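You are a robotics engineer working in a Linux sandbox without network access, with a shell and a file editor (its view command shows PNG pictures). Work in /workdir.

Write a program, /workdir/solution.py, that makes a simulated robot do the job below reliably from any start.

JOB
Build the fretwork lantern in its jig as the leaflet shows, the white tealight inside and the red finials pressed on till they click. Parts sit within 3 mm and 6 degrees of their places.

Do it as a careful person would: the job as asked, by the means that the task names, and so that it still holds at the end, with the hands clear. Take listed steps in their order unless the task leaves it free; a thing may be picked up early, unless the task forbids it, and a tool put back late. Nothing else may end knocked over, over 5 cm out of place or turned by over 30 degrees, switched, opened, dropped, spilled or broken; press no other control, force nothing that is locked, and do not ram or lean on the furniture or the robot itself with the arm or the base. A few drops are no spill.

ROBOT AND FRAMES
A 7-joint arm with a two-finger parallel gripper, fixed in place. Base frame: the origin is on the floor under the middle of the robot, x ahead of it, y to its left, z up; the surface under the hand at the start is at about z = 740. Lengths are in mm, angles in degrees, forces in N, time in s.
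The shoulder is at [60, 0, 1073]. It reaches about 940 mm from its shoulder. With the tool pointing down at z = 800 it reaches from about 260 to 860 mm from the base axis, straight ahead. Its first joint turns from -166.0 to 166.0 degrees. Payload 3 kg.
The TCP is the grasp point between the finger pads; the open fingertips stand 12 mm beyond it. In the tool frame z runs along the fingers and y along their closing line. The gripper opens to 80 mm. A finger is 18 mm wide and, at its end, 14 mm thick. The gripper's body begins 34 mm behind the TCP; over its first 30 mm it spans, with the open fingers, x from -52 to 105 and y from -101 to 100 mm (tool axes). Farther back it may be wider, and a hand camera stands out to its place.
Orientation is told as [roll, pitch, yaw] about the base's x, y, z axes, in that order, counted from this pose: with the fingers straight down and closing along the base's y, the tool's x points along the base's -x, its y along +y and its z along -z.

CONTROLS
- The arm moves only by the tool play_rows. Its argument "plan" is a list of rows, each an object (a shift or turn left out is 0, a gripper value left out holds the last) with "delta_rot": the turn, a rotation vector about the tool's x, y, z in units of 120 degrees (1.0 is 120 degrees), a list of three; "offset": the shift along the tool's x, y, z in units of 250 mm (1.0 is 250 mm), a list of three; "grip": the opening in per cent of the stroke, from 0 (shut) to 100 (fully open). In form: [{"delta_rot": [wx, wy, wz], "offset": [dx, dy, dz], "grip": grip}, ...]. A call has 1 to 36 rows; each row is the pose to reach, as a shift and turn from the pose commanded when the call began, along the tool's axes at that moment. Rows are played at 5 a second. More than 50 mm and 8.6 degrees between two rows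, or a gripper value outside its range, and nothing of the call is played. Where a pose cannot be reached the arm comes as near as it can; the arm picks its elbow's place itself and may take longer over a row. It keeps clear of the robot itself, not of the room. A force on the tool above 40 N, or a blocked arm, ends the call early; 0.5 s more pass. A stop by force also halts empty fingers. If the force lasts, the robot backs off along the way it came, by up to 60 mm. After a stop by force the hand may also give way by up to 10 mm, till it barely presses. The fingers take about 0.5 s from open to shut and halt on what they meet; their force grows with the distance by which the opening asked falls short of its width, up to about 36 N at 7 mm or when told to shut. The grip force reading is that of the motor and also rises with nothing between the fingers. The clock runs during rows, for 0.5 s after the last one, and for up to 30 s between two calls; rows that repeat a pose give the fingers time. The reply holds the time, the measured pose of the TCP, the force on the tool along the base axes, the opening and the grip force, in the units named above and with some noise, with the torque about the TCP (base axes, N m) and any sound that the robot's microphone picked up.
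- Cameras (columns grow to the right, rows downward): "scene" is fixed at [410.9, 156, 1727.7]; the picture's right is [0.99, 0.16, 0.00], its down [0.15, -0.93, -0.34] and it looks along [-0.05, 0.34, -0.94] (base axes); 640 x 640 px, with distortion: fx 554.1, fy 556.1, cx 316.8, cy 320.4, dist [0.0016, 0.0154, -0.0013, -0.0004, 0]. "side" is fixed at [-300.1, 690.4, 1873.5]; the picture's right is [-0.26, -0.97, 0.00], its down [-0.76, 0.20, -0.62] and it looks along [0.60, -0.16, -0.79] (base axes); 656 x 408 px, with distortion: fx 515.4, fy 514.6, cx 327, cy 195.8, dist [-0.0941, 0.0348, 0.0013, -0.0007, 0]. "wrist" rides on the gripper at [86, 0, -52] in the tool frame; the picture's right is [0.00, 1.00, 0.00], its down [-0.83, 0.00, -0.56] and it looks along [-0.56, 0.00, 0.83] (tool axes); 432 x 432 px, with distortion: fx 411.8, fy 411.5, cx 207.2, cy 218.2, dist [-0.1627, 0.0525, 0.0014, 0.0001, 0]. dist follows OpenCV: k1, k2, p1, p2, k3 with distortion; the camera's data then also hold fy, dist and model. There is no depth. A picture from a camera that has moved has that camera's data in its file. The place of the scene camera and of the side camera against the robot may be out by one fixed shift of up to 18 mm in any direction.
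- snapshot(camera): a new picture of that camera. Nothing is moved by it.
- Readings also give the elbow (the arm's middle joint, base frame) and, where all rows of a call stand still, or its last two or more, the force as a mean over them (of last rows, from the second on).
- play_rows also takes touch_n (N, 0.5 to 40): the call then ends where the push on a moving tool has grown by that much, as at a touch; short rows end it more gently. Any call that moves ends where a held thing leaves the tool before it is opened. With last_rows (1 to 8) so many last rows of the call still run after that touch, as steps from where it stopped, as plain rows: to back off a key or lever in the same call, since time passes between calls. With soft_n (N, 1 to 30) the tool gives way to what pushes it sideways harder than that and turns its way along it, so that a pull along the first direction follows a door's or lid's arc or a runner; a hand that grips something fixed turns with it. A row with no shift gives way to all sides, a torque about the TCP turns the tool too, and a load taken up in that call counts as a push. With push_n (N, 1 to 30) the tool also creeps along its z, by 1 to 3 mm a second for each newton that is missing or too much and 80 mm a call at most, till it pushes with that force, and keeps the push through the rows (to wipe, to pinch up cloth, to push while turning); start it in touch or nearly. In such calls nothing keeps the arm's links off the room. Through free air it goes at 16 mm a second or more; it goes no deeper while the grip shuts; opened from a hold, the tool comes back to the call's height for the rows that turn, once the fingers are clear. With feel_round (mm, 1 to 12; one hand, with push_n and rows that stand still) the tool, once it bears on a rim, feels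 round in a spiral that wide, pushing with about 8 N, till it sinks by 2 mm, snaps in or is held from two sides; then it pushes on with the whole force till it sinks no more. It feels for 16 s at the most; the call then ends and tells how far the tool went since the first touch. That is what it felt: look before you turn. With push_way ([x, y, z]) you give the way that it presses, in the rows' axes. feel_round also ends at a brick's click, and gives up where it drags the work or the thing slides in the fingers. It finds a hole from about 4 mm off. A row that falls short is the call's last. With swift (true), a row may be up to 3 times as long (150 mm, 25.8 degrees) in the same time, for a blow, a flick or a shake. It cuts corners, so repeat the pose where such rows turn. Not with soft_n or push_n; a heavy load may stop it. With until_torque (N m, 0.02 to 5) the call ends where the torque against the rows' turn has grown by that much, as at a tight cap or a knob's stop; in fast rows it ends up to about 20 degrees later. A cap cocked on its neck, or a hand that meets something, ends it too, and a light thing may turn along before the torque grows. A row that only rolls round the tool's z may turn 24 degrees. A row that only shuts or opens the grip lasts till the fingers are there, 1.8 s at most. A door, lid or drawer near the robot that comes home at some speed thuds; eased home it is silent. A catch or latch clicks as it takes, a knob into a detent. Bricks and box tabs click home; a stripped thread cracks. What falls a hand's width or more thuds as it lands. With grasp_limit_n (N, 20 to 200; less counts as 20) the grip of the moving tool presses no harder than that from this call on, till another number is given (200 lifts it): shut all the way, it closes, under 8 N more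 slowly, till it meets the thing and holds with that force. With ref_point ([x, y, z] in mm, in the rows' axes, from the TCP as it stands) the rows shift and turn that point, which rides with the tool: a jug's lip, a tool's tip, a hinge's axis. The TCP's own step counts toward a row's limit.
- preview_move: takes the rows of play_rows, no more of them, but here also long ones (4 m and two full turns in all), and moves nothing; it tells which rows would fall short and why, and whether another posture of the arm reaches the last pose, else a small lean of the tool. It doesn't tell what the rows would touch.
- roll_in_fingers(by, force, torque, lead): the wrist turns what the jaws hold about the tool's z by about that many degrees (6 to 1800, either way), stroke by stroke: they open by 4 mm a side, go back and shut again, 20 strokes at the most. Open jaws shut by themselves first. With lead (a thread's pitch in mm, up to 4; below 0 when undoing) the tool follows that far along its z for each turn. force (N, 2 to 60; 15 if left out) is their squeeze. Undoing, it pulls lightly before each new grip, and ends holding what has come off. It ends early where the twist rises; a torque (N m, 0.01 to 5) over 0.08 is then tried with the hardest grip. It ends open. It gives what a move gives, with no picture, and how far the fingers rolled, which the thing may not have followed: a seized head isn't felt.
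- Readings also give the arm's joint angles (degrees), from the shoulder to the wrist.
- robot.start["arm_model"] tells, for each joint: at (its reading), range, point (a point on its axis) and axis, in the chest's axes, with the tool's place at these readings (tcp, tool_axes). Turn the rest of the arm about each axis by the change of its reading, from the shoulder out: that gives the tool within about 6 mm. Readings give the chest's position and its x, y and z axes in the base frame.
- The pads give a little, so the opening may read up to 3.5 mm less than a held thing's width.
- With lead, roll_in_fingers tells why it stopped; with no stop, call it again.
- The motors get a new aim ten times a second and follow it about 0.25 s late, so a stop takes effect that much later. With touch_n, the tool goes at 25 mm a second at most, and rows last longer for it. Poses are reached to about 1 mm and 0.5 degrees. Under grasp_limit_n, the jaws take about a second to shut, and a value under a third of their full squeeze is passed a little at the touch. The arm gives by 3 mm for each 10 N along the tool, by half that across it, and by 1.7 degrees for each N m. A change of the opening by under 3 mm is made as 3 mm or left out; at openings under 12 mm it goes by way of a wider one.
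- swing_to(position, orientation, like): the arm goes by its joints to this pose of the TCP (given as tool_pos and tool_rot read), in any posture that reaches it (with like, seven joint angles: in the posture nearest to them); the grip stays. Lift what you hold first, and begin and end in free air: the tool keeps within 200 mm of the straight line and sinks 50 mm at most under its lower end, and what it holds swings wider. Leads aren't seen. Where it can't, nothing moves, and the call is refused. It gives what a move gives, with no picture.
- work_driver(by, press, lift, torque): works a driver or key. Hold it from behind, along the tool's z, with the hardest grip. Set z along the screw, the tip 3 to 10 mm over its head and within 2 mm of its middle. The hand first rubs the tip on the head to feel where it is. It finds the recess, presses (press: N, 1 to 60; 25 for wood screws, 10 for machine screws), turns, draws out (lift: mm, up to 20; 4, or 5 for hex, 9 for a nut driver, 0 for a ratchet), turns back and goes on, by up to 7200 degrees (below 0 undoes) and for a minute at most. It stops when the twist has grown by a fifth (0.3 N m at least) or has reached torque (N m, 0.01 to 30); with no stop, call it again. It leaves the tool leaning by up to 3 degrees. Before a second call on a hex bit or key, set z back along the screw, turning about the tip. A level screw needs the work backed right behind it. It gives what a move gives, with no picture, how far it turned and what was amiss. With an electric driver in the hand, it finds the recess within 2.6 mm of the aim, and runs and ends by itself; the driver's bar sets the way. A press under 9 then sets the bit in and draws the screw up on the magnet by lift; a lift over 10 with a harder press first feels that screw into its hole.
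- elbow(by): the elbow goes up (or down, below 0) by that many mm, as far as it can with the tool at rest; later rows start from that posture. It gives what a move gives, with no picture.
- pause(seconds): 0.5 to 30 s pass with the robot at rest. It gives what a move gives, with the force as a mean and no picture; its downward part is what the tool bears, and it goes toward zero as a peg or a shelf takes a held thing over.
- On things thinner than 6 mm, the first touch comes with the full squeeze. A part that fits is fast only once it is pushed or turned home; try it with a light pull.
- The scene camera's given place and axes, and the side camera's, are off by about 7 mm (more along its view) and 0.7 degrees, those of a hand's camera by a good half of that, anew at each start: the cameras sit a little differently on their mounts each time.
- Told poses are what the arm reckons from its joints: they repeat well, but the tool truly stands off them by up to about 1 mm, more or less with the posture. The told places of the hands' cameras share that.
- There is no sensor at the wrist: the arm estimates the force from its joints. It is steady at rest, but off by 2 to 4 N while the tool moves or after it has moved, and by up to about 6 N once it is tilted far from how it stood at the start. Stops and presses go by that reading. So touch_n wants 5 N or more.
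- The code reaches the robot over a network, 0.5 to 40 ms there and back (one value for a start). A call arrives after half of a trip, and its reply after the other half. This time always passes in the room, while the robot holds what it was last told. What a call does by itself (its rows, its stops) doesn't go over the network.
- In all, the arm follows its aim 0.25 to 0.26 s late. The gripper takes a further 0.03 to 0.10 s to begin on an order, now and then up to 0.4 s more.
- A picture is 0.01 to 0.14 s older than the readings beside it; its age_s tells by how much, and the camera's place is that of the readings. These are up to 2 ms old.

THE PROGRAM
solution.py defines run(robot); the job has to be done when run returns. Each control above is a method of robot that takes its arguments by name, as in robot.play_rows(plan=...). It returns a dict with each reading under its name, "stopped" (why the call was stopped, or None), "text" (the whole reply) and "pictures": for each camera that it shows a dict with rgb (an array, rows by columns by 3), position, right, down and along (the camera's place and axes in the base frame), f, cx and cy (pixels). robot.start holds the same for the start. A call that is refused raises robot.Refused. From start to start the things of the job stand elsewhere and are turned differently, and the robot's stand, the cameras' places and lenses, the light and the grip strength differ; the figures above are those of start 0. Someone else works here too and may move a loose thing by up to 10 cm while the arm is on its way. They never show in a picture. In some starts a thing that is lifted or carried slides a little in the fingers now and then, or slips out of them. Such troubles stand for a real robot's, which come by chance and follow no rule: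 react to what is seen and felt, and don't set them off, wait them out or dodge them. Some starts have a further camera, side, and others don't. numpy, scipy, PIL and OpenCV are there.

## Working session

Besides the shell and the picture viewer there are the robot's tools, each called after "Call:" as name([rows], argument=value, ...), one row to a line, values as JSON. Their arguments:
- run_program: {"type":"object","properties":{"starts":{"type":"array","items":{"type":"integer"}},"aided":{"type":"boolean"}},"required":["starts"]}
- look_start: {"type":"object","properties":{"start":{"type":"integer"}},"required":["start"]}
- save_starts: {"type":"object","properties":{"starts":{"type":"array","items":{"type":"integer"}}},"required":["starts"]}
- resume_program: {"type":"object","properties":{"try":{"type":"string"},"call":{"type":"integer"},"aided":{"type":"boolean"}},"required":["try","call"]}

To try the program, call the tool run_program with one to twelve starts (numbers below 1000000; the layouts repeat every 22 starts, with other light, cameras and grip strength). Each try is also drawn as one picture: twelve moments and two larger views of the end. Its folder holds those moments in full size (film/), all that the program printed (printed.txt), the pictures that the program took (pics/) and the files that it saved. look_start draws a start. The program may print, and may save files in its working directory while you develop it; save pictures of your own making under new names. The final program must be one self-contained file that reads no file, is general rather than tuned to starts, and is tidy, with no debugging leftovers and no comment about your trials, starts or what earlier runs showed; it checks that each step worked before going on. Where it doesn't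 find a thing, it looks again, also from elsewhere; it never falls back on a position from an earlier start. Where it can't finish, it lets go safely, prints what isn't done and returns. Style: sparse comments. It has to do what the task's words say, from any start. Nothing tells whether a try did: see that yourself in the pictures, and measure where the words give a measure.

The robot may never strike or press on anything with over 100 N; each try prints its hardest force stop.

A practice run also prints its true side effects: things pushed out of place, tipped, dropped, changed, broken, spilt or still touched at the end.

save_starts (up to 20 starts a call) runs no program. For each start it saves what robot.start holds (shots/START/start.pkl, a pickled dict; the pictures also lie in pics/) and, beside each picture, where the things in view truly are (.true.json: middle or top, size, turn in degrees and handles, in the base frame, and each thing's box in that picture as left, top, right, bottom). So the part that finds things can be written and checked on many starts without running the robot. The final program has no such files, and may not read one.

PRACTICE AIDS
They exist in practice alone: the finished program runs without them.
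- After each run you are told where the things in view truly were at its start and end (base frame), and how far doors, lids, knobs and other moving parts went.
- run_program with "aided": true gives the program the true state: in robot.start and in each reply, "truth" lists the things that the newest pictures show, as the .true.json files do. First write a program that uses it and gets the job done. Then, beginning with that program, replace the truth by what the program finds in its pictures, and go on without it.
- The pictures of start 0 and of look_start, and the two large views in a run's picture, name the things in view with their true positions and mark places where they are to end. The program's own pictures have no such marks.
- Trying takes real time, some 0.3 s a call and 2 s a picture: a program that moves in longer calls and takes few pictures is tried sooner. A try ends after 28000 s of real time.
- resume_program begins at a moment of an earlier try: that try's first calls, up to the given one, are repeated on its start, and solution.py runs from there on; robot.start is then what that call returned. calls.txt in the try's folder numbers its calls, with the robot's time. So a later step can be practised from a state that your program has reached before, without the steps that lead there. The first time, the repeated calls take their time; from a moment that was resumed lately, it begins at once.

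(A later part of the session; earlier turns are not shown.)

```bash
cd /workdir && cut -c1-190 runs/009_start1/notes.txt
```

```text
   0.8    >> None {"joints allow a turn about the tool's z of": [200.0, -240.0]} z 1060.0 F [-1.1 -0.8  0.6] w 80.0
   5.8    >> None {"joints allow a turn about the tool's z of": [120.0, -260.0]} z 1060.8 F [1.7 0.4 0.6] w 80.0
  11.1    >> None {'mean force': [1.75, 0.37, 0.63], "joints allow a turn about the tool's z of": [120.0, -260.0]} z 1060.7 F [1.8 0.4 0.6] w 60.0
  14.7    >> None {"joints allow a turn about the tool's z of": [120.0, -220.0]} z 1006.5 F [-1.4  0.4  1.8] w 60.0
  16.1    >> None {'mean force': [-0.59, 0.79, 1.51], "joints allow a turn about the tool's z of": [120.0, -220.0]} z 1006.5 F [-0.5  0.8  1.4] w 50.0
  19.2    >> None {"joints allow a turn about the tool's z of": [160.0, -260.0]} z 890.8 F [-1.1  0.5  2.3] w 50.0
  20.5    >> None {'mean force': [-1.06, 0.59, 2.38], "joints allow a turn about the tool's z of": [160.0, -260.0]} z 890.8 F [-1.   0.6  2.5] w 10.0
  23.9    >> None {"joints allow a turn about the tool's z of": [70.0, -320.0]} z 901.2 F [-0.9 -0.2  0. ] w 10.0
  25.3    >> None {'mean force': [-1.08, -0.32, -0.4], "joints allow a turn about the tool's z of": [70.0, -320.0]} z 901.2 F [-1.1 -0.4 -0.6] w 40.0
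  27.9    >> None {"joints allow a turn about the tool's z of": [70.0, -310.0]} z 878.7 F [-0.2 -0.4  0.9] w 40.0
  29.2    >> None {'mean force': [-0.11, -0.45, 1.32], "joints allow a turn about the tool's z of": [70.0, -310.0]} z 878.4 F [-0.2 -0.3  1.5] w 20.0
  32.7    >> None {"joints allow a turn about the tool's z of": [180.0, -190.0]} z 882.3 F [-1.3 -2.3  0.4] w 20.0
  34.0    >> None {'mean force': [-1.31, -2.22, 0.3], "joints allow a turn about the tool's z of": [180.0, -190.0]} z 882.3 F [-1.2 -2.4  0.2] w 30.0
  36.9    >> None {"joints allow a turn about the tool's z of": [220.0, -170.0]} z 900.7 F [-0.1 -0.5  0.2] w 30.0
  38.3    >> None {'mean force': [-0.05, -0.55, 0.14], "joints allow a turn about the tool's z of": [220.0, -170.0]} z 900.7 F [-0.1 -0.7  0.2] w 60.0
  41.4    >> None {"joints allow a turn about the tool's z of": [250.0, -150.0]} z 877.9 F [ 1.   0.6 -2. ] w 60.0
  43.0    >> None {'mean force': [0.89, 0.6, -2.05], "joints allow a turn about the tool's z of": [250.0, -150.0]} z 878.1 F [ 0.9  0.7 -2.1] w 14.2
  46.9    >> None {"joints allow a turn about the tool's z of": [310.0, -90.0]} z 916.5 F [ 0.5 -1.1  0.5] w 14.2
  48.1    >> None {'mean force': [-0.11, -0.84, 0.76], "joints allow a turn about the tool's z of": [310.0, -90.0]} z 916.4 F [-0.2 -0.7  0.6] w 45.2
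  53.0    >> None {"joints allow a turn about the tool's z of": [160.0, -160.0]} z 873.2 F [ 1.1  0.2 -1.2] w 45.2
  53.0    >> None {"joints allow a turn about the tool's z of": [160.0, -160.0]} z 873.6 F [ 1.1  0.2 -1.2] w 45.2
mount [-3.58  0.11  2.94  0.08  0.4  -0.15] je [ 0.    0.05 -0.04 -0.1   0.36  0.29 -0.03] site [665.09  39.42 739.74] -0.14 base [-0.05 -0.08  0.    0.    0.    0.01]
  55.1    >> None {"joints allow a turn about the tool's z of": [160.0, -160.0]} z 894.1 F [ 1.  -0.1 -1.6] w 45.2
  60.0    >> None {"joints allow a turn about the tool's z of": [120.0, -260.0]} z 1060.1 F [0.3 0.5 0.7] w 45.2
  67.4    >> None {"joints allow a turn about the tool's z of": [170.0, -190.0]} z 826.1 F [-0.8  0.2 -0.6] w 45.2
  68.5    >> None {'mean force': [-0.56, 0.61, -0.11], "joints allow a turn about the tool's z of": [170.0, -190.0]} z 826.4 F [-0.4  0.6  0.2] w 50.2
  68.5 #11 spot tealight 0.75 moved [ 0.55  2.54 -0.  ] 0.0 site [ 143.42 -345.53   -0.  ] ('true', array([ 0.31,  0.46, -0.24]))
  69.5    >> None {"joints allow a turn about the tool's z of": [170.0, -190.0]} z 826.4 F [-0.6 -0.2 -0.5] w 50.2
  70.2    >> None {"joints allow a turn about the tool's z of": [170.0, -190.0]} z 825.3 F [-0.3 -0.2  0.4] w 50.2
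  73.4    >> None {"joints allow a turn about the tool's z of": [170.0, -190.0]} z 760.1 F [ 0.6 -0.6  0. ] w 50.2
  74.1    >> None {"joints allow a turn about the tool's z of": [170.0, -190.0]} z 761.7 F [-0.1 -0.8 -0.2] w 50.2
  74.8    >> None {"joints allow a turn about the tool's z of": [170.0, -190.0]} z 760.1 F [0.6 0.2 0.7] w 50.2
  75.5    >> None {"joints allow a turn about the tool's z of": [170.0, -190.0]} z 760.4 F [0.7 0.  0.8] w 50.2
  76.2    >> None {"joints allow a turn about the tool's z of": [170.0, -190.0]} z 761.2 F [-0.8 -0.7  0. ] w 50.2
  77.0    >> None {"joints allow a turn about the tool's z of": [170.0, -190.0]} z 760.8 F [-0.7 -0.3 -0.1] w 50.2
  78.3    >> None {'mean force': [-0.65, -0.28, 0.13], "joints allow a turn about the tool's z of": [170.0, -190.0]} z 760.7 F [-0.6 -0.3  0.2] w 37.0
  78.3 #11 grip tealight 37.0 F 17.8 [-0.6 -0.3  0.2] err [-0.19 -0.03  0.05  0.13  0.08 -0.02] rot [ -0. -15.   5.] q [-24.  68.   1.  61.   9.  38. -35.]
  79.4    >> None {"joints allow a turn about the tool's z of": [170.0, -190.0]} z 800.2 F [-0.2 -0.2 -1.4] w 37.0
  79.4 #12 hold tealight 0.78 shift [-1.85  0.    0.24] [ 0.07  1.53 -0.02] w 37.0 ('true', array([ 2.8,  0.8, 11.9]), 0)
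  81.0    >> None {"joints allow a turn about the tool's z of": [170.0, -190.0]} z 855.3 F [0.6 1.2 0. ] w 37.0
  84.5    >> None {"joints allow a turn about the tool's z of": [200.0, -210.0]} z 794.9 F [ 0.3  0.7 -0.1] w 37.0
  84.5 #13 hold tealight 0.81 shift [-1.94  0.05  0.47] [-0.    1.11 -0.  ] w 37.0 ('true', array([ 2.4,  1. , 11.7]), 1)
  85.7    >> None {"joints allow a turn about the tool's z of": [200.0, -210.0]} z 785.7 F [ 0.3 -0.1  1.7] w 37.0
  86.4    >> None {"joints allow a turn about the tool's z of": [200.0, -210.0]} z 785.5 F [ 0.3 -0.1  1.5] w 37.0
  87.1    >> None {"joints allow a turn about the tool's z of": [200.0, -210.0]} z 785.6 F [0.3 0.  1.7] w 37.0
  87.8    >> None {"joints allow a turn about the tool's z of": [200.0, -210.0]} z 785.5 F [ 0.9 -0.4  0.8] w 37.0
  88.6    >> None {"joints allow a turn about the tool's z of": [200.0, -210.0]} z 785.6 F [ 0.8 -0.2  0.8] w 37.0
  89.3    >> None {"joints allow a turn about the tool's z of": [200.0, -210.0]} z 786.5 F [2.7 0.  0.3] w 37.0
  90.0    >> None {"joints allow a turn about the tool's z of": [200.0, -210.0]} z 785.7 F [ 2.3 -1.1  0.5] w 37.0
  90.0 #13 entry tealight [-0.1  -0.05 -0.09] z 785.7 F [ 2.3 -1.1  0.5] 
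  90.9    >> None {"joints allow a turn about the tool's z of": [200.0, -210.0]} z 781.5 F [ 1.3 -1.7  0.2] w 37.0
  91.6    >> None {'mean force': [1.26, -1.58, 0.45], "joints allow a turn about the tool's z of": [200.0, -210.0]} z 781.5 F [ 1.1 -1.7  0.4] w 37.0
  92.8    >> None {"joints allow a turn about the tool's z of": [210.0, -210.0]} z 776.2 F [1.1 0.1 0.8] w 37.0
  92.8 #13 lowered tealight [ 0.01  0.19 -1.61] z 776.2 F [1.1 0.1 0.8] 
  93.9    >> None {'mean force': [1.11, 0.05, 0.93], "joints allow a turn about the tool's z of": [210.0, -210.0]} z 776.1 F [1.1 0.2 1. ] w 47.0
  95.2    >> None {"joints allow a turn about the tool's z of": [200.0, -210.0]} z 840.5 F [ 0.8 -0.4  0. ] w 47.0
  96.6    >> None {"joints allow a turn about the tool's z of": [180.0, -210.0]} z 940.7 F [0.7 0.5 1. ] w 47.0
  99.6    >> None {"joints allow a turn about the tool's z of": [180.0, -150.0]} z 930.3 F [0.1 0.1 0.3] w 47.0
  99.6 #15 spot post 0.83 moved [-0.4   0.13  0.  ] 0.2 site [-84.41 170.13  22.  ] ('true', array([-0.1 ,  0.25,  3.26]))
  99.6 #15 grooves post [0.89 0.22 0.14 0.72] z 930.3 F [0.1 0.1 0.3] 
 101.7    >> None {"joints allow a turn about the tool's z of": [240.0, -150.0]} z 931.1 F [-0.2 -0.4 -0.4] w 47.0
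 101.7 #16 spot post 0.67 moved [-0.42 -2.49  0.  ] 0.4 site [-28.41 167.51  22.  ] ('true', array([-0.08,  3.01,  3.26]))
 101.7 #16 grooves post [0.54 0.58 0.09 0.34] z 931.1 F [-0.2 -0.4 -0.4] 
 103.8    >> None {"joints allow a turn about the tool's z of": [240.0, -150.0]} z 929.9 F [-0.9  0.  -0.4] w 47.0
 103.8 #17 spot post 0.71 moved [-0.21 -2.75  0.  ] 0.1 site [ 27.8  167.25  22.  ] ('true', array([-0.29,  3.4 ,  3.26]))
 103.8 #17 grooves post [0.63 0.45 0.13 0.38] z 929.9 F [-0.9  0.  -0.4] 
 106.0    >> None {"joints allow a turn about the tool's z of": [230.0, -140.0]} z 930.3 F [-1.2  1.6 -1.4] w 47.0
 106.0 #18 spot post 0.81 moved [-0.4   0.42  0.  ] 0.2 site [ 83.6  170.42  22.  ] ('true', array([-0.1 ,  0.36,  3.26]))
 106.0 #18 grooves post [0.91 0.21 0.09 0.71] z 930.3 F [-1.2  1.6 -1.4] 
 110.0    >> None {"joints allow a turn about the tool's z of": [300.0, -50.0]} z 920.9 F [-0.7 -0.6  0.8] w 47.0
 111.1    >> None {'mean force': [0.22, 0.12, 0.92], "joints allow a turn about the tool's z of": [300.0, -50.0]} z 920.9 F [0.4 0.3 0.9] w 30.0
 111.1 #19 spot post 0.84 moved [-0.05 -0.14  0.  ] 0.0 site [ 83.56 170.29  22.  ] ('true', array([-0.06,  0.49,  3.26]))
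 111.9    >> None {"joints allow a turn about the tool's z of": [300.0, -50.0]} z 920.9 F [0.2 0.1 1. ] w 30.0
 112.7    >> None {"joints allow a turn about the tool's z of": [300.0, -50.0]} z 921.1 F [0.2 0.1 1.6] w 30.0
 115.8    >> None {"joints allow a turn about the tool's z of": [310.0, -60.0]} z 855.0 F [ 0.5 -1.   0.7] w 30.0
 116.9    >> None {'mean force': [1.39, 0.01, -0.06], "joints allow a turn about the tool's z of": [310.0, -60.0]} z 855.7 F [ 1.5  0.4 -0.2] w 19.8
 116.9 #19 grip post 19.8 F 26.0 [ 1.5  0.4 -0.2] err [ 0.14 -0.04  0.03  0.07  0.19  0.49] rot [  0.   0. 179.] q [  17.   45.    0.   84.   -0.   51. -162.]
 118.0    >> None {"joints allow a turn about the tool's z of": [310.0, -50.0]} z 895.5 F [-0.1 -0.4 -1. ] w 19.8
 118.0 #20 hold post 0.99 shift [-0.04 -0.03  0.38] [ 0.02  0.21 -0.01] w 19.8 ('true', array([-0.3, -0.2, 41.5]), 0)
 119.3    >> None {"joints allow a turn about the tool's z of": [300.0, -50.0]} z 924.1 F [ 0.  -1.6 -0.1] w 19.8
 124.8    >> None {"joints allow a turn about the tool's z of": [150.0, -240.0]} z 884.0 F [0.5 0.9 0.6] w 19.8
 124.8 #21 hold post 0.96 shift [ 0.22 -0.02  0.93] [ 0.03 -0.19  0.  ] w 19.8 ('true', array([-0.4,  0.3, 41. ]), 0)
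 125.9    >> None {"joints allow a turn about the tool's z of": [150.0, -240.0]} z 874.8 F [0.3 0.2 1.7] w 19.8
 126.6    >> None {"joints allow a turn about the tool's z of": [150.0, -240.0]} z 874.4 F [ 0.7 -0.1  1.4] w 19.8
 127.3    >> None {"joints allow a turn about the tool's z of": [150.0, -240.0]} z 874.5 F [ 0.6 -0.2  1.4] w 19.8
 128.0    >> None {"joints allow a turn about the tool's z of": [150.0, -240.0]} z 875.6 F [1.1 0.  0.2] w 19.8
 128.0 #21 entry post [-0.22  0.15  0.63] z 875.6 F [1.1 0.  0.2] 
 129.6    >> None {"joints allow a turn about the tool's z of": [150.0, -240.0]} z 864.9 F [ 0.3 -0.3  1.4] w 19.8
 130.5    >> None {"joints allow a turn about the tool's z of": [150.0, -240.0]} z 859.1 F [-0.3 -0.9  2.4] w 19.8
 131.6    >> None {"joints allow a turn about the tool's z of": [150.0, -240.0]} z 855.9 F [-0.7 -0.9  5.3] w 19.8
 131.6 #21 lowered post [0.14 0.2  0.91] z 855.9 F [-0.7 -0.9  5.3] 
 132.7    >> None {'mean force': [0.34, -0.5, 2.59], "joints allow a turn about the tool's z of": [150.0, -240.0]} z 853.5 F [ 0.7 -0.3  1.7] w 29.8
 134.0    >> None {"joints allow a turn about the tool's z of": [150.0, -240.0]} z 918.9 F [-0.7  0.   0.7] w 29.8
 136.4    >> None {"joints allow a turn about the tool's z of": [130.0, -250.0]} z 920.8 F [-0.5 -1.8 -0.1] w 29.8
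 137.4    >> None {'mean force': [-0.57, -1.85, -0.02], "joints allow a turn about the tool's z of": [130.0, -250.0]} z 920.8 F [-0.5 -1.9  0. ] w 29.8
 137.4 #23 spot post 0.88 moved [-0.22  2.99  0.  ] 0.1 site [ 27.57 170.23  22.  ] ('true', array([-0.07,  0.41,  3.26]))
 138.2    >> None {"joints allow a turn about the tool's z of": [130.0, -250.0]} z 920.9 F [-0.2 -2.   0.3] w 29.8
 141.3    >> None {"joints allow a turn about the tool's z of": [130.0, -250.0]} z 855.6 F [ 1.8 -0.8  0.9] w 29.8
 142.0    >> None {"joints allow a turn about the tool's z of": [130.0, -250.0]} z 855.9 F [ 1.8 -0.7  1. ] w 29.8
 142.8    >> None {"joints allow a turn about the tool's z of": [130.0, -250.0]} z 855.9 F [ 1.9 -0.7  1. ] w 29.8
 143.5    >> None {"joints allow a turn about the tool's z of": [130.0, -250.0]} z 855.9 F [1.5 0.1 1. ] w 29.8
 144.2    >> None {"joints allow a turn about the tool's z of": [130.0, -250.0]} z 855.8 F [ 0.7 -0.8  0.6] w 29.8
 144.9    >> None {"joints allow a turn about the tool's z of": [130.0, -250.0]} z 855.8 F [ 0.6 -0.9  0.9] w 29.8
 145.6    >> None {"joints allow a turn about the tool's z of": [130.0, -250.0]} z 855.8 F [ 0.7 -0.7  0.9] w 29.8
 146.7    >> None {'mean force': [0.62, -0.96, 0.41], "joints allow a turn about the tool's z of": [130.0, -250.0]} z 855.7 F [ 0.7 -1.1  0.2] w 19.8
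 146.7 #23 grip post 19.8 F 25.4 [ 0.7 -1.1  0.2] err [-0.25  0.02  0.02 -0.14  0.2  -0.19] rot [ 0. -0.  0.] q [ 18.  36.   1. 100.  -1.  44.  18.]
 147.8    >> None {"joints allow a turn about the tool's z of": [130.0, -250.0]} z 895.4 F [ 0.9  0.6 -1.3] w 19.8
 147.8 #24 hold post 0.96 shift [-0.39 -0.03  0.05] [ 0.12 -0.26 -0.  ] w 19.8 ('true', array([ 0.3,  0.5, 41.4]), 0)
 148.9    >> None {"joints allow a turn about the tool's z of": [130.0, -250.0]} z 904.3 F [1.5 0.6 0.3] w 19.8
 151.2    >> None {"joints allow a turn about the tool's z of": [160.0, -240.0]} z 884.8 F [-0.2  0.3  1.2] w 19.8
 151.2 #25 hold post 0.68 shift [-0.02 -0.04  1.33] [ 0.12 -0.75  0.  ] w 19.8 ('true', array([ 0.3,  1. , 41.8]), 0)
 152.5    >> None {"joints allow a turn about the tool's z of": [160.0, -240.0]} z 875.6 F [ 0.7 -0.8  0.5] w 19.8
 153.2    >> None {"joints allow a turn about the tool's z of": [160.0, -250.0]} z 875.8 F [ 0.6 -1.   0.3] w 19.8
 153.2 #25 entry post [ 0.25  0.07 -0.07] z 875.8 F [ 0.6 -1.   0.3] 
 154.7    >> None {"joints allow a turn about the tool's z of": [160.0, -250.0]} z 866.1 F [0.3 0.6 0.3] w 19.8
 155.6    >> None {"joints allow a turn about the tool's z of": [160.0, -250.0]} z 859.7 F [-0.7  0.6  1.9] w 19.8
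 156.7    >> None {"joints allow a turn about the tool's z of": [160.0, -250.0]} z 855.9 F [-0.8  0.6  3.9] w 19.8
 156.7 #25 lowered post [-0.46  0.02  0.11] z 855.9 F [-0.8  0.6  3.9] 
 157.8    >> None {'mean force': [0.02, 0.27, 1.23], "joints allow a turn about the tool's z of": [160.0, -250.0]} z 854.8 F [0.2 0.2 0.6] w 29.8
 159.2    >> None {"joints allow a turn about the tool's z of": [120.0, -240.0]} z 919.9 F [-0.7  0.1  0.9] w 29.8
 162.5    >> None {"joints allow a turn about the tool's z of": [220.0, -170.0]} z 921.0 F [ 1.7 -0.4 -0.6] w 29.8
 163.4    >> None {'mean force': [1.69, -0.44, -0.58], "joints allow a turn about the tool's z of": [220.0, -170.0]} z 921.0 F [ 1.7 -0.3 -0.6] w 29.8
 163.4 #27 spot post 0.78 moved [0.19 2.88 0.  ] 0.5 site [-28.23 170.39  22.  ] ('true', array([-0.27,  0.12,  3.25]))
 164.3    >> None {"joints allow a turn about the tool's z of": [220.0, -170.0]} z 919.9 F [ 1.3 -1.8 -0.1] w 29.8
 167.5    >> None {"joints allow a turn about the tool's z of": [220.0, -170.0]} z 855.0 F [ 0.2 -0.2  1.6] w 29.8
 168.2    >> None {"joints allow a turn about the tool's z of": [220.0, -170.0]} z 856.6 F [-0.2 -0.2  1. ] w 29.8
 168.9    >> None {"joints allow a turn about the tool's z of": [220.0, -170.0]} z 855.2 F [0.3 0.2 0.7] w 29.8
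< truncated lines 128-352 >
...None {"joints allow a turn about the tool's z of": [290.0, -80.0], 'heard': 'snap'} z 908.9 F [-2.3  1.  17. ] w 0.0
 431.0 #60 press finial z 908.9 F [-2.3  1.  17. ] 
 431.9    >> None {"joints allow a turn about the tool's z of": [290.0, -80.0]} z 908.8 F [-3.   0.8 18.5] w 0.0
 431.9 #60 press finial z 908.8 F [-3.   0.8 18.5] 
 432.9    >> None {"joints allow a turn about the tool's z of": [290.0, -80.0]} z 908.9 F [-3.1  0.3 22.7] w 0.0
 432.9 #60 press finial z 908.9 F [-3.1  0.3 22.7] 
 433.8    >> None {"joints allow a turn about the tool's z of": [290.0, -80.0]} z 908.9 F [-3.4  1.1 24.2] w 0.0
 433.8 #60 press finial z 908.9 F [-3.4  1.1 24.2] 
 434.7    >> None {"joints allow a turn about the tool's z of": [290.0, -80.0]} z 908.9 F [-4.3  0.4 26.5] w 0.0
 434.7 #60 press finial z 908.9 F [-4.3  0.4 26.5] 
 435.6    >> None {"joints allow a turn about the tool's z of": [290.0, -80.0]} z 908.8 F [-4.4  0.5 27.9] w 0.0
 435.6 #60 press finial z 908.8 F [-4.4  0.5 27.9] 
 436.5    >> None {"joints allow a turn about the tool's z of": [290.0, -80.0]} z 908.8 F [-3.9  0.1 29.8] w 0.0
 436.5 #60 press finial z 908.8 F [-3.9  0.1 29.8] 
 437.4    >> None {"joints allow a turn about the tool's z of": [290.0, -80.0]} z 908.9 F [-4.2  0.  33.6] w 0.0
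 437.4 #60 press finial z 908.9 F [-4.2  0.  33.6] 
 438.6    >> None {"joints allow a turn about the tool's z of": [260.0, -70.0]} z 975.7 F [ 0.8 -1.  -1.6] w 0.0
 443.7    >> None {"joints allow a turn about the tool's z of": [120.0, -250.0]} z 821.5 F [ 0.9 -1.2  2.7] w 0.0
 445.0    >> None {'mean force': [0.91, -0.93, 1.74], "joints allow a turn about the tool's z of": [120.0, -250.0]} z 821.5 F [ 0.6 -0.7  1.6] w 44.5
 445.0 #62 spot finial 1.00 moved [ 2.19 -0.01  0.  ] 2.4 site [-235.46  -66.8     9.8 ] ('true', array([1.54, 0.24, 0.46]))
 446.5    >> None {"joints allow a turn about the tool's z of": [160.0, -250.0]} z 821.4 F [-0.5 -1.2  1.2] w 29.5
 447.2    >> None {"joints allow a turn about the tool's z of": [160.0, -250.0]} z 820.8 F [ 0.  -1.8  2.2] w 29.5
 450.3    >> None {"joints allow a turn about the tool's z of": [160.0, -250.0]} z 755.7 F [ 1.1 -1.  -0.3] w 29.5
 451.1    >> None {"joints allow a turn about the tool's z of": [160.0, -250.0]} z 755.7 F [ 1.9 -1.2  0.1] w 29.5
 451.8    >> None {"joints allow a turn about the tool's z of": [160.0, -250.0]} z 755.7 F [ 1.9 -1.3 -0.1] w 29.5
 452.5    >> None {"joints allow a turn about the tool's z of": [160.0, -250.0]} z 755.7 F [ 1.9 -1.2 -0.1] w 29.5
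 453.6    >> None {'mean force': [1.82, -0.91, -0.21], "joints allow a turn about the tool's z of": [160.0, -250.0]} z 755.5 F [ 1.8 -0.9 -0.3] w 19.2
 453.6 #62 grip finial 19.2 F 26.3 [ 1.8 -0.9 -0.3] err [-0.3   0.67  0.45 -0.03  0.24 -0.18] rot [ 0. 32. -2.] q [ -4.  27.   0. 134.  -1.  50.  -1.]
 454.7    >> None {"joints allow a turn about the tool's z of": [160.0, -250.0]} z 796.2 F [ 0.1 -0.9  1.1] w 19.2
 454.7 #63 hold finial 1.00 shift [-0.97 -0.01  1.6 ] [-0.   -4.27  0.  ] w 19.2 ('true', array([-3.8,  0.7,  3.7]), 90)
 456.5    >> None {"joints allow a turn about the tool's z of": [120.0, -200.0]} z 956.7 F [ 0.8 -1.6  1.1] w 19.2
 462.2    >> None {"joints allow a turn about the tool's z of": [250.0, -80.0]} z 906.6 F [1.1 0.3 1.8] w 18.8
 462.2 #64 hold finial 1.00 shift [-0.47  0.   -0.26] [ 0.    1.64 -0.  ] w 18.8 ('true', array([-4.6,  0. ,  4.9]), 1)
 463.1    >> None {"joints allow a turn about the tool's z of": [250.0, -80.0]} z 898.1 F [ 1.9 -0.8  2. ] w 18.8
 463.1 #64 entry finial [0.16 0.18 0.46] z 898.1 F [ 1.9 -0.8  2. ] 
 464.2    >> None {"joints allow a turn about the tool's z of": [250.0, -80.0]} z 892.8 F [ 1.6 -0.5  2.9] w 18.8
 464.9    >> None {'mean force': [1.49, -0.45, 2.95], "joints allow a turn about the tool's z of": [250.0, -80.0]} z 892.9 F [ 1.5 -0.3  2.9] w 18.8
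 466.0    >> None {"joints allow a turn about the tool's z of": [250.0, -80.0]} z 887.4 F [0.8 0.3 2.8] w 18.8
 466.0 #64 lowered finial [-0.08  0.11 -1.29] z 887.4 F [0.8 0.3 2.8] 
 467.1    >> None {'mean force': [0.74, 0.18, 3.09], "joints allow a turn about the tool's z of": [250.0, -80.0]} z 887.4 F [0.7 0.1 3.1] w 28.8
 468.5    >> None {"joints allow a turn about the tool's z of": [250.0, -80.0]} z 952.2 F [0.1 0.8 0.9] w 28.8
 469.6    >> None {'mean force': [0.24, 0.83, 1.09], "joints allow a turn about the tool's z of": [250.0, -80.0]} z 952.3 F [0.2 0.9 1.1] w 0.0
 470.4    >> None {"joints allow a turn about the tool's z of": [250.0, -80.0]} z 966.6 F [1.  0.  1.9] w 0.0
 473.3    >> None {"joints allow a turn about the tool's z of": [280.0, -80.0]} z 927.9 F [1.3 0.7 0.2] w 0.0
 474.0    >> None {"joints allow a turn about the tool's z of": [280.0, -80.0]} z 926.0 F [ 0.3 -0.3 -0.2] w 0.0
 474.7    >> None {"joints allow a turn about the tool's z of": [280.0, -80.0]} z 926.1 F [ 1.1 -0.3  0.1] w 0.0
 475.4    >> None {"joints allow a turn about the tool's z of": [280.0, -80.0]} z 926.1 F [ 0.6 -0.6 -0.2] w 0.0
 476.1    >> None {"joints allow a turn about the tool's z of": [280.0, -80.0]} z 927.2 F [ 0.4 -0.2 -0.5] w 0.0
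 476.8    >> None {"joints allow a turn about the tool's z of": [280.0, -80.0]} z 927.2 F [ 0.1 -0.3 -0.3] w 0.0
 477.5    >> None {"joints allow a turn about the tool's z of": [280.0, -80.0]} z 926.1 F [ 0.1 -0.2 -0.1] w 0.0
 480.4    >> stopped in row 11: the force on the tool changed by as much as was asked; the commanded pose now lies on the row's line, as far along as the tool got {"joints allow a turn about
 480.4 #65 touch finial z 910.4 F [-0.7 -0.2  1. ] stopped in row 11: the force on the tool changed by as much as was asked; the commanded pose now lies on the row's line, as far along as th
 481.3    >> None {"joints allow a turn about the tool's z of": [280.0, -100.0]} z 910.4 F [-0.8 -0.2  2.5] w 0.0
 481.3 #65 press finial z 910.4 F [-0.8 -0.2  2.5] 
 482.2    >> None {"joints allow a turn about the tool's z of": [280.0, -100.0]} z 910.3 F [-1.1  0.   4.1] w 0.0
 482.2 #65 press finial z 910.3 F [-1.1  0.   4.1] 
 483.1    >> None {"joints allow a turn about the tool's z of": [280.0, -100.0]} z 910.0 F [-1.2 -0.4  7.6] w 0.0
 483.1 #65 press finial z 910.0 F [-1.2 -0.4  7.6] 
 484.0    >> None {"joints allow a turn about the tool's z of": [280.0, -100.0]} z 910.0 F [-1.  -0.4  9.3] w 0.0
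 484.0 #65 press finial z 910.0 F [-1.  -0.4  9.3] 
 484.9    >> None {"joints allow a turn about the tool's z of": [280.0, -100.0]} z 909.9 F [-1.1 -0.5 10.8] w 0.0
 484.9 #65 press finial z 909.9 F [-1.1 -0.5 10.8] 
 485.8    >> None {"joints allow a turn about the tool's z of": [280.0, -100.0]} z 909.8 F [-1.2 -0.4 12.5] w 0.0
 485.8 #65 press finial z 909.8 F [-1.2 -0.4 12.5] 
 486.8    >> None {"joints allow a turn about the tool's z of": [280.0, -100.0]} z 909.6 F [-1.4 -0.2 13.9] w 0.0
 486.8 #65 press finial z 909.6 F [-1.4 -0.2 13.9] 
 487.7    >> None {"joints allow a turn about the tool's z of": [280.0, -100.0], 'heard': 'snap'} z 909.1 F [-1.2 -0.9 14.5] w 0.0
 487.7 #65 press finial z 909.1 F [-1.2 -0.9 14.5] 
 488.6    >> None {"joints allow a turn about the tool's z of": [280.0, -100.0]} z 909.0 F [-1.  -0.5 16.9] w 0.0
 488.6 #65 press finial z 909.0 F [-1.  -0.5 16.9] 
 489.5    >> None {"joints allow a turn about the tool's z of": [280.0, -100.0]} z 909.0 F [-1.2 -0.5 18.6] w 0.0
 489.5 #65 press finial z 909.0 F [-1.2 -0.5 18.6] 
 490.4    >> None {"joints allow a turn about the tool's z of": [280.0, -100.0]} z 909.0 F [-1.2 -0.6 20.3] w 0.0
 490.4 #65 press finial z 909.0 F [-1.2 -0.6 20.3] 
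 491.3    >> None {"joints allow a turn about the tool's z of": [280.0, -100.0]} z 909.0 F [-1.5 -0.7 22. ] w 0.0
 491.3 #65 press finial z 909.0 F [-1.5 -0.7 22. ] 
 492.2    >> None {"joints allow a turn about the tool's z of": [280.0, -100.0]} z 909.0 F [-2.3 -1.2 23.5] w 0.0
 492.2 #65 press finial z 909.0 F [-2.3 -1.2 23.5] 
 493.2    >> None {"joints allow a turn about the tool's z of": [280.0, -100.0]} z 908.9 F [-2.  -1.2 25. ] w 0.0
 493.2 #65 press finial z 908.9 F [-2.  -1.2 25. ] 
 494.1    >> None {"joints allow a turn about the tool's z of": [280.0, -100.0]} z 908.8 F [-2.5 -1.3 28.3] w 0.0
 494.1 #65 press finial z 908.8 F [-2.5 -1.3 28.3] 
 495.0    >> None {"joints allow a turn about the tool's z of": [280.0, -100.0]} z 908.9 F [-2.6 -1.2 29.9] w 0.0
 495.0 #65 press finial z 908.9 F [-2.6 -1.2 29.9] 
 496.1    >> None {"joints allow a turn about the tool's z of": [280.0, -80.0]} z 976.4 F [-0.1 -0.5 -1. ] w 0.0
 500.4    >> None {"joints allow a turn about the tool's z of": [200.0, -190.0]} z 820.4 F [-1.9 -0.4  0.6] w 0.0
 501.5    >> None {'mean force': [-1.82, -0.56, 0.64], "joints allow a turn about the tool's z of": [200.0, -190.0]} z 820.6 F [-1.8 -0.6  0.6] w 44.2
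 501.5 #67 spot finial 0.99 moved [2.24 1.26 0.  ] 2.2 site [-147.96 -206.2     9.8 ] ('true', array([1.06, 1.55, 0.46]))
 502.6    >> None {"joints allow a turn about the tool's z of": [200.0, -190.0]} z 820.7 F [-1.3 -1.5 -0.4] w 29.2
 503.3    >> None {"joints allow a turn about the tool's z of": [200.0, -190.0]} z 821.6 F [-0.5 -1.6 -0.5] w 29.2
 504.0    >> None {"joints allow a turn about the tool's z of": [200.0, -190.0]} z 821.1 F [ 0.2 -1.6 -0.9] w 29.2
 507.1    >> None {"joints allow a turn about the tool's z of": [200.0, -200.0]} z 756.0 F [0.3 0.6 0.8] w 29.2
 508.2    >> None {'mean force': [0.37, 0.77, 0.94], "joints allow a turn about the tool's z of": [200.0, -200.0]} z 755.9 F [0.3 0.7 0.9] w 19.2
 508.2 #67 grip finial 19.2 F 25.9 [0.3 0.7 0.9] err [ 0.06 -0.27  0.11 -0.25  0.13  0.24] rot [-0. 32. 32.] q [ -9.  36.  -3. 118. -26.  53. -24.]
 509.4    >> None {"joints allow a turn about the tool's z of": [200.0, -200.0]} z 796.2 F [-0.6 -1.5 -0.4] w 19.2
 509.4 #68 hold finial 1.00 shift [-1.45  0.01  1.24] [ 0.   -0.74 -0.  ] w 19.2 ('true', array([-4.7,  0. ,  4.4]), 90)
 511.2    >> None {"joints allow a turn about the tool's z of": [150.0, -170.0]} z 976.5 F [ 0.1 -1.6 -0.6] w 19.2
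 517.2    >> None {"joints allow a turn about the tool's z of": [360.0, -10.0]} z 907.1 F [-1.2 -0.7  1.2] w 19.2
 517.2 #69 hold finial 0.94 shift [ 0.33  0.06 -0.39] [ 0.    0.17 -0.01] w 19.2 ('true', array([-4.5, -0.1,  3.6]), 0)
 518.1    >> None {"joints allow a turn about the tool's z of": [360.0, -10.0]} z 898.5 F [-0.1 -0.1  0.2] w 19.2
 518.8    >> None {"joints allow a turn about the tool's z of": [360.0, -10.0]} z 897.3 F [ 0.1  0.  -0.2] w 19.2
 518.8 #69 entry finial [ 0.23  0.02 -0.45] z 897.3 F [ 0.1  0.  -0.2] 
 519.9    >> None {"joints allow a turn about the tool's z of": [360.0, -10.0]} z 892.9 F [ 0.  -0.5  0.4] w 19.2
 520.6    >> None {'mean force': [0.16, -0.55, 0.5], "joints allow a turn about the tool's z of": [360.0, -10.0]} z 893.0 F [ 0.2 -0.6  0.5] w 19.2
 521.8    >> None {"joints allow a turn about the tool's z of": [360.0, -10.0]} z 886.8 F [ 1.3 -0.4 -0.3] w 19.2
 521.8 #69 lowered finial [ 0.03 -0.13 -1.93] z 886.8 F [ 1.3 -0.4 -0.3] 
 522.9    >> None {'mean force': [1.34, -0.49, -0.27], "joints allow a turn about the tool's z of": [360.0, -10.0]} z 886.8 F [ 1.4 -0.6 -0.2] w 29.2
 524.2    >> None {"joints allow a turn about the tool's z of": [360.0, -10.0]} z 951.5 F [-2.  -2.1 -1.8] w 29.2
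 525.3    >> None {'mean force': [-1.62, -1.89, -1.83], "joints allow a turn about the tool's z of": [360.0, -10.0]} z 951.8 F [-1.6 -1.8 -1.7] w 0.0
 526.1    >> None {"joints allow a turn about the tool's z of": [360.0, -10.0]} z 966.1 F [-0.2 -0.3 -2. ] w 0.0
 530.1    >> None {"joints allow a turn about the tool's z of": [330.0, -40.0]} z 927.6 F [ 0.9 -0.8 -0.4] w 0.0
 530.8    >> None {"joints allow a turn about the tool's z of": [330.0, -40.0]} z 925.3 F [-0.2 -0.2 -0.3] w 0.0
 531.5    >> None {"joints allow a turn about the tool's z of": [330.0, -40.0]} z 926.6 F [ 0.2 -0.4 -1.5] w 0.0
 534.0    >> stopped in row 10: the force on the tool changed by as much as was asked; the commanded pose now lies on the row's line, as far along as the tool got {"joints allow a turn about
 534.0 #70 touch finial z 910.4 F [-0.4 -0.8  1.1] stopped in row 10: the force on the tool changed by as much as was asked; the commanded pose now lies on the row's line, as far along as th
 534.9    >> None {"joints allow a turn about the tool's z of": [330.0, -40.0]} z 910.3 F [-0.5 -0.8  3.2] w 0.0
 534.9 #70 press finial z 910.3 F [-0.5 -0.8  3.2] 
 535.9    >> None {"joints allow a turn about the tool's z of": [330.0, -40.0]} z 910.2 F [-0.7 -0.7  5.4] w 0.0
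 535.9 #70 press finial z 910.2 F [-0.7 -0.7  5.4] 
 536.8    >> None {"joints allow a turn about the tool's z of": [330.0, -40.0]} z 910.2 F [-0.7 -0.9  7. ] w 0.0
 536.8 #70 press finial z 910.2 F [-0.7 -0.9  7. ] 
 537.7    >> None {"joints allow a turn about the tool's z of": [330.0, -40.0]} z 910.2 F [-1.1 -0.4 10.2] w 0.0
 537.7 #70 press finial z 910.2 F [-1.1 -0.4 10.2] 
 538.6    >> None {"joints allow a turn about the tool's z of": [330.0, -40.0]} z 910.1 F [-1.2 -0.3 11.9] w 0.0
 538.6 #70 press finial z 910.1 F [-1.2 -0.3 11.9] 
 539.5    >> None {"joints allow a turn about the tool's z of": [330.0, -40.0]} z 910.0 F [-1.4 -0.5 13.7] w 0.0
 539.5 #70 press finial z 910.0 F [-1.4 -0.5 13.7] 
 540.4    >> None {"joints allow a turn about the tool's z of": [330.0, -40.0], 'heard': 'snap'} z 909.2 F [-1.6  0.2 15. ] w 0.0
 540.4 #70 press finial z 909.2 F [-1.6  0.2 15. ] 
 541.4    >> None {"joints allow a turn about the tool's z of": [330.0, -40.0]} z 909.1 F [-1.4 -0.7 16.1] w 0.0
 541.4 #70 press finial z 909.1 F [-1.4 -0.7 16.1] 
 542.3    >> None {"joints allow a turn about the tool's z of": [330.0, -40.0]} z 909.1 F [-1.7  0.1 18.7] w 0.0
 542.3 #70 press finial z 909.1 F [-1.7  0.1 18.7] 
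 543.2    >> None {"joints allow a turn about the tool's z of": [330.0, -40.0]} z 909.1 F [-2.1  0.8 20.4] w 0.0
 543.2 #70 press finial z 909.1 F [-2.1  0.8 20.4] 
 544.1    >> None {"joints allow a turn about the tool's z of": [330.0, -40.0]} z 909.1 F [-2.7  1.1 22.4] w 0.0
 544.1 #70 press finial z 909.1 F [-2.7  1.1 22.4] 
 545.0    >> None {"joints allow a turn about the tool's z of": [330.0, -40.0]} z 909.0 F [-2.   0.3 23.5] w 0.0
 545.0 #70 press finial z 909.0 F [-2.   0.3 23.5] 
 545.9    >> None {"joints allow a turn about the tool's z of": [330.0, -40.0]} z 909.0 F [-3.9  0.7 25.9] w 0.0
 545.9 #70 press finial z 909.0 F [-3.9  0.7 25.9] 
 546.8    >> None {"joints allow a turn about the tool's z of": [330.0, -40.0]} z 909.0 F [-3.4  0.5 27.6] w 0.0
 546.8 #70 press finial z 909.0 F [-3.4  0.5 27.6] 
 547.8    >> None {"joints allow a turn about the tool's z of": [330.0, -40.0]} z 909.0 F [-4.1  0.7 31.4] w 0.0
 547.8 #70 press finial z 909.0 F [-4.1  0.7 31.4] 
 549.0    >> None {"joints allow a turn about the tool's z of": [290.0, -40.0]} z 976.5 F [ 0.9 -1.1 -2.8] w 0.0
 554.9    >> None {"joints allow a turn about the tool's z of": [120.0, -260.0]} z 1060.0 F [ 1.1 -1.3 -0.2] w 0.0
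```

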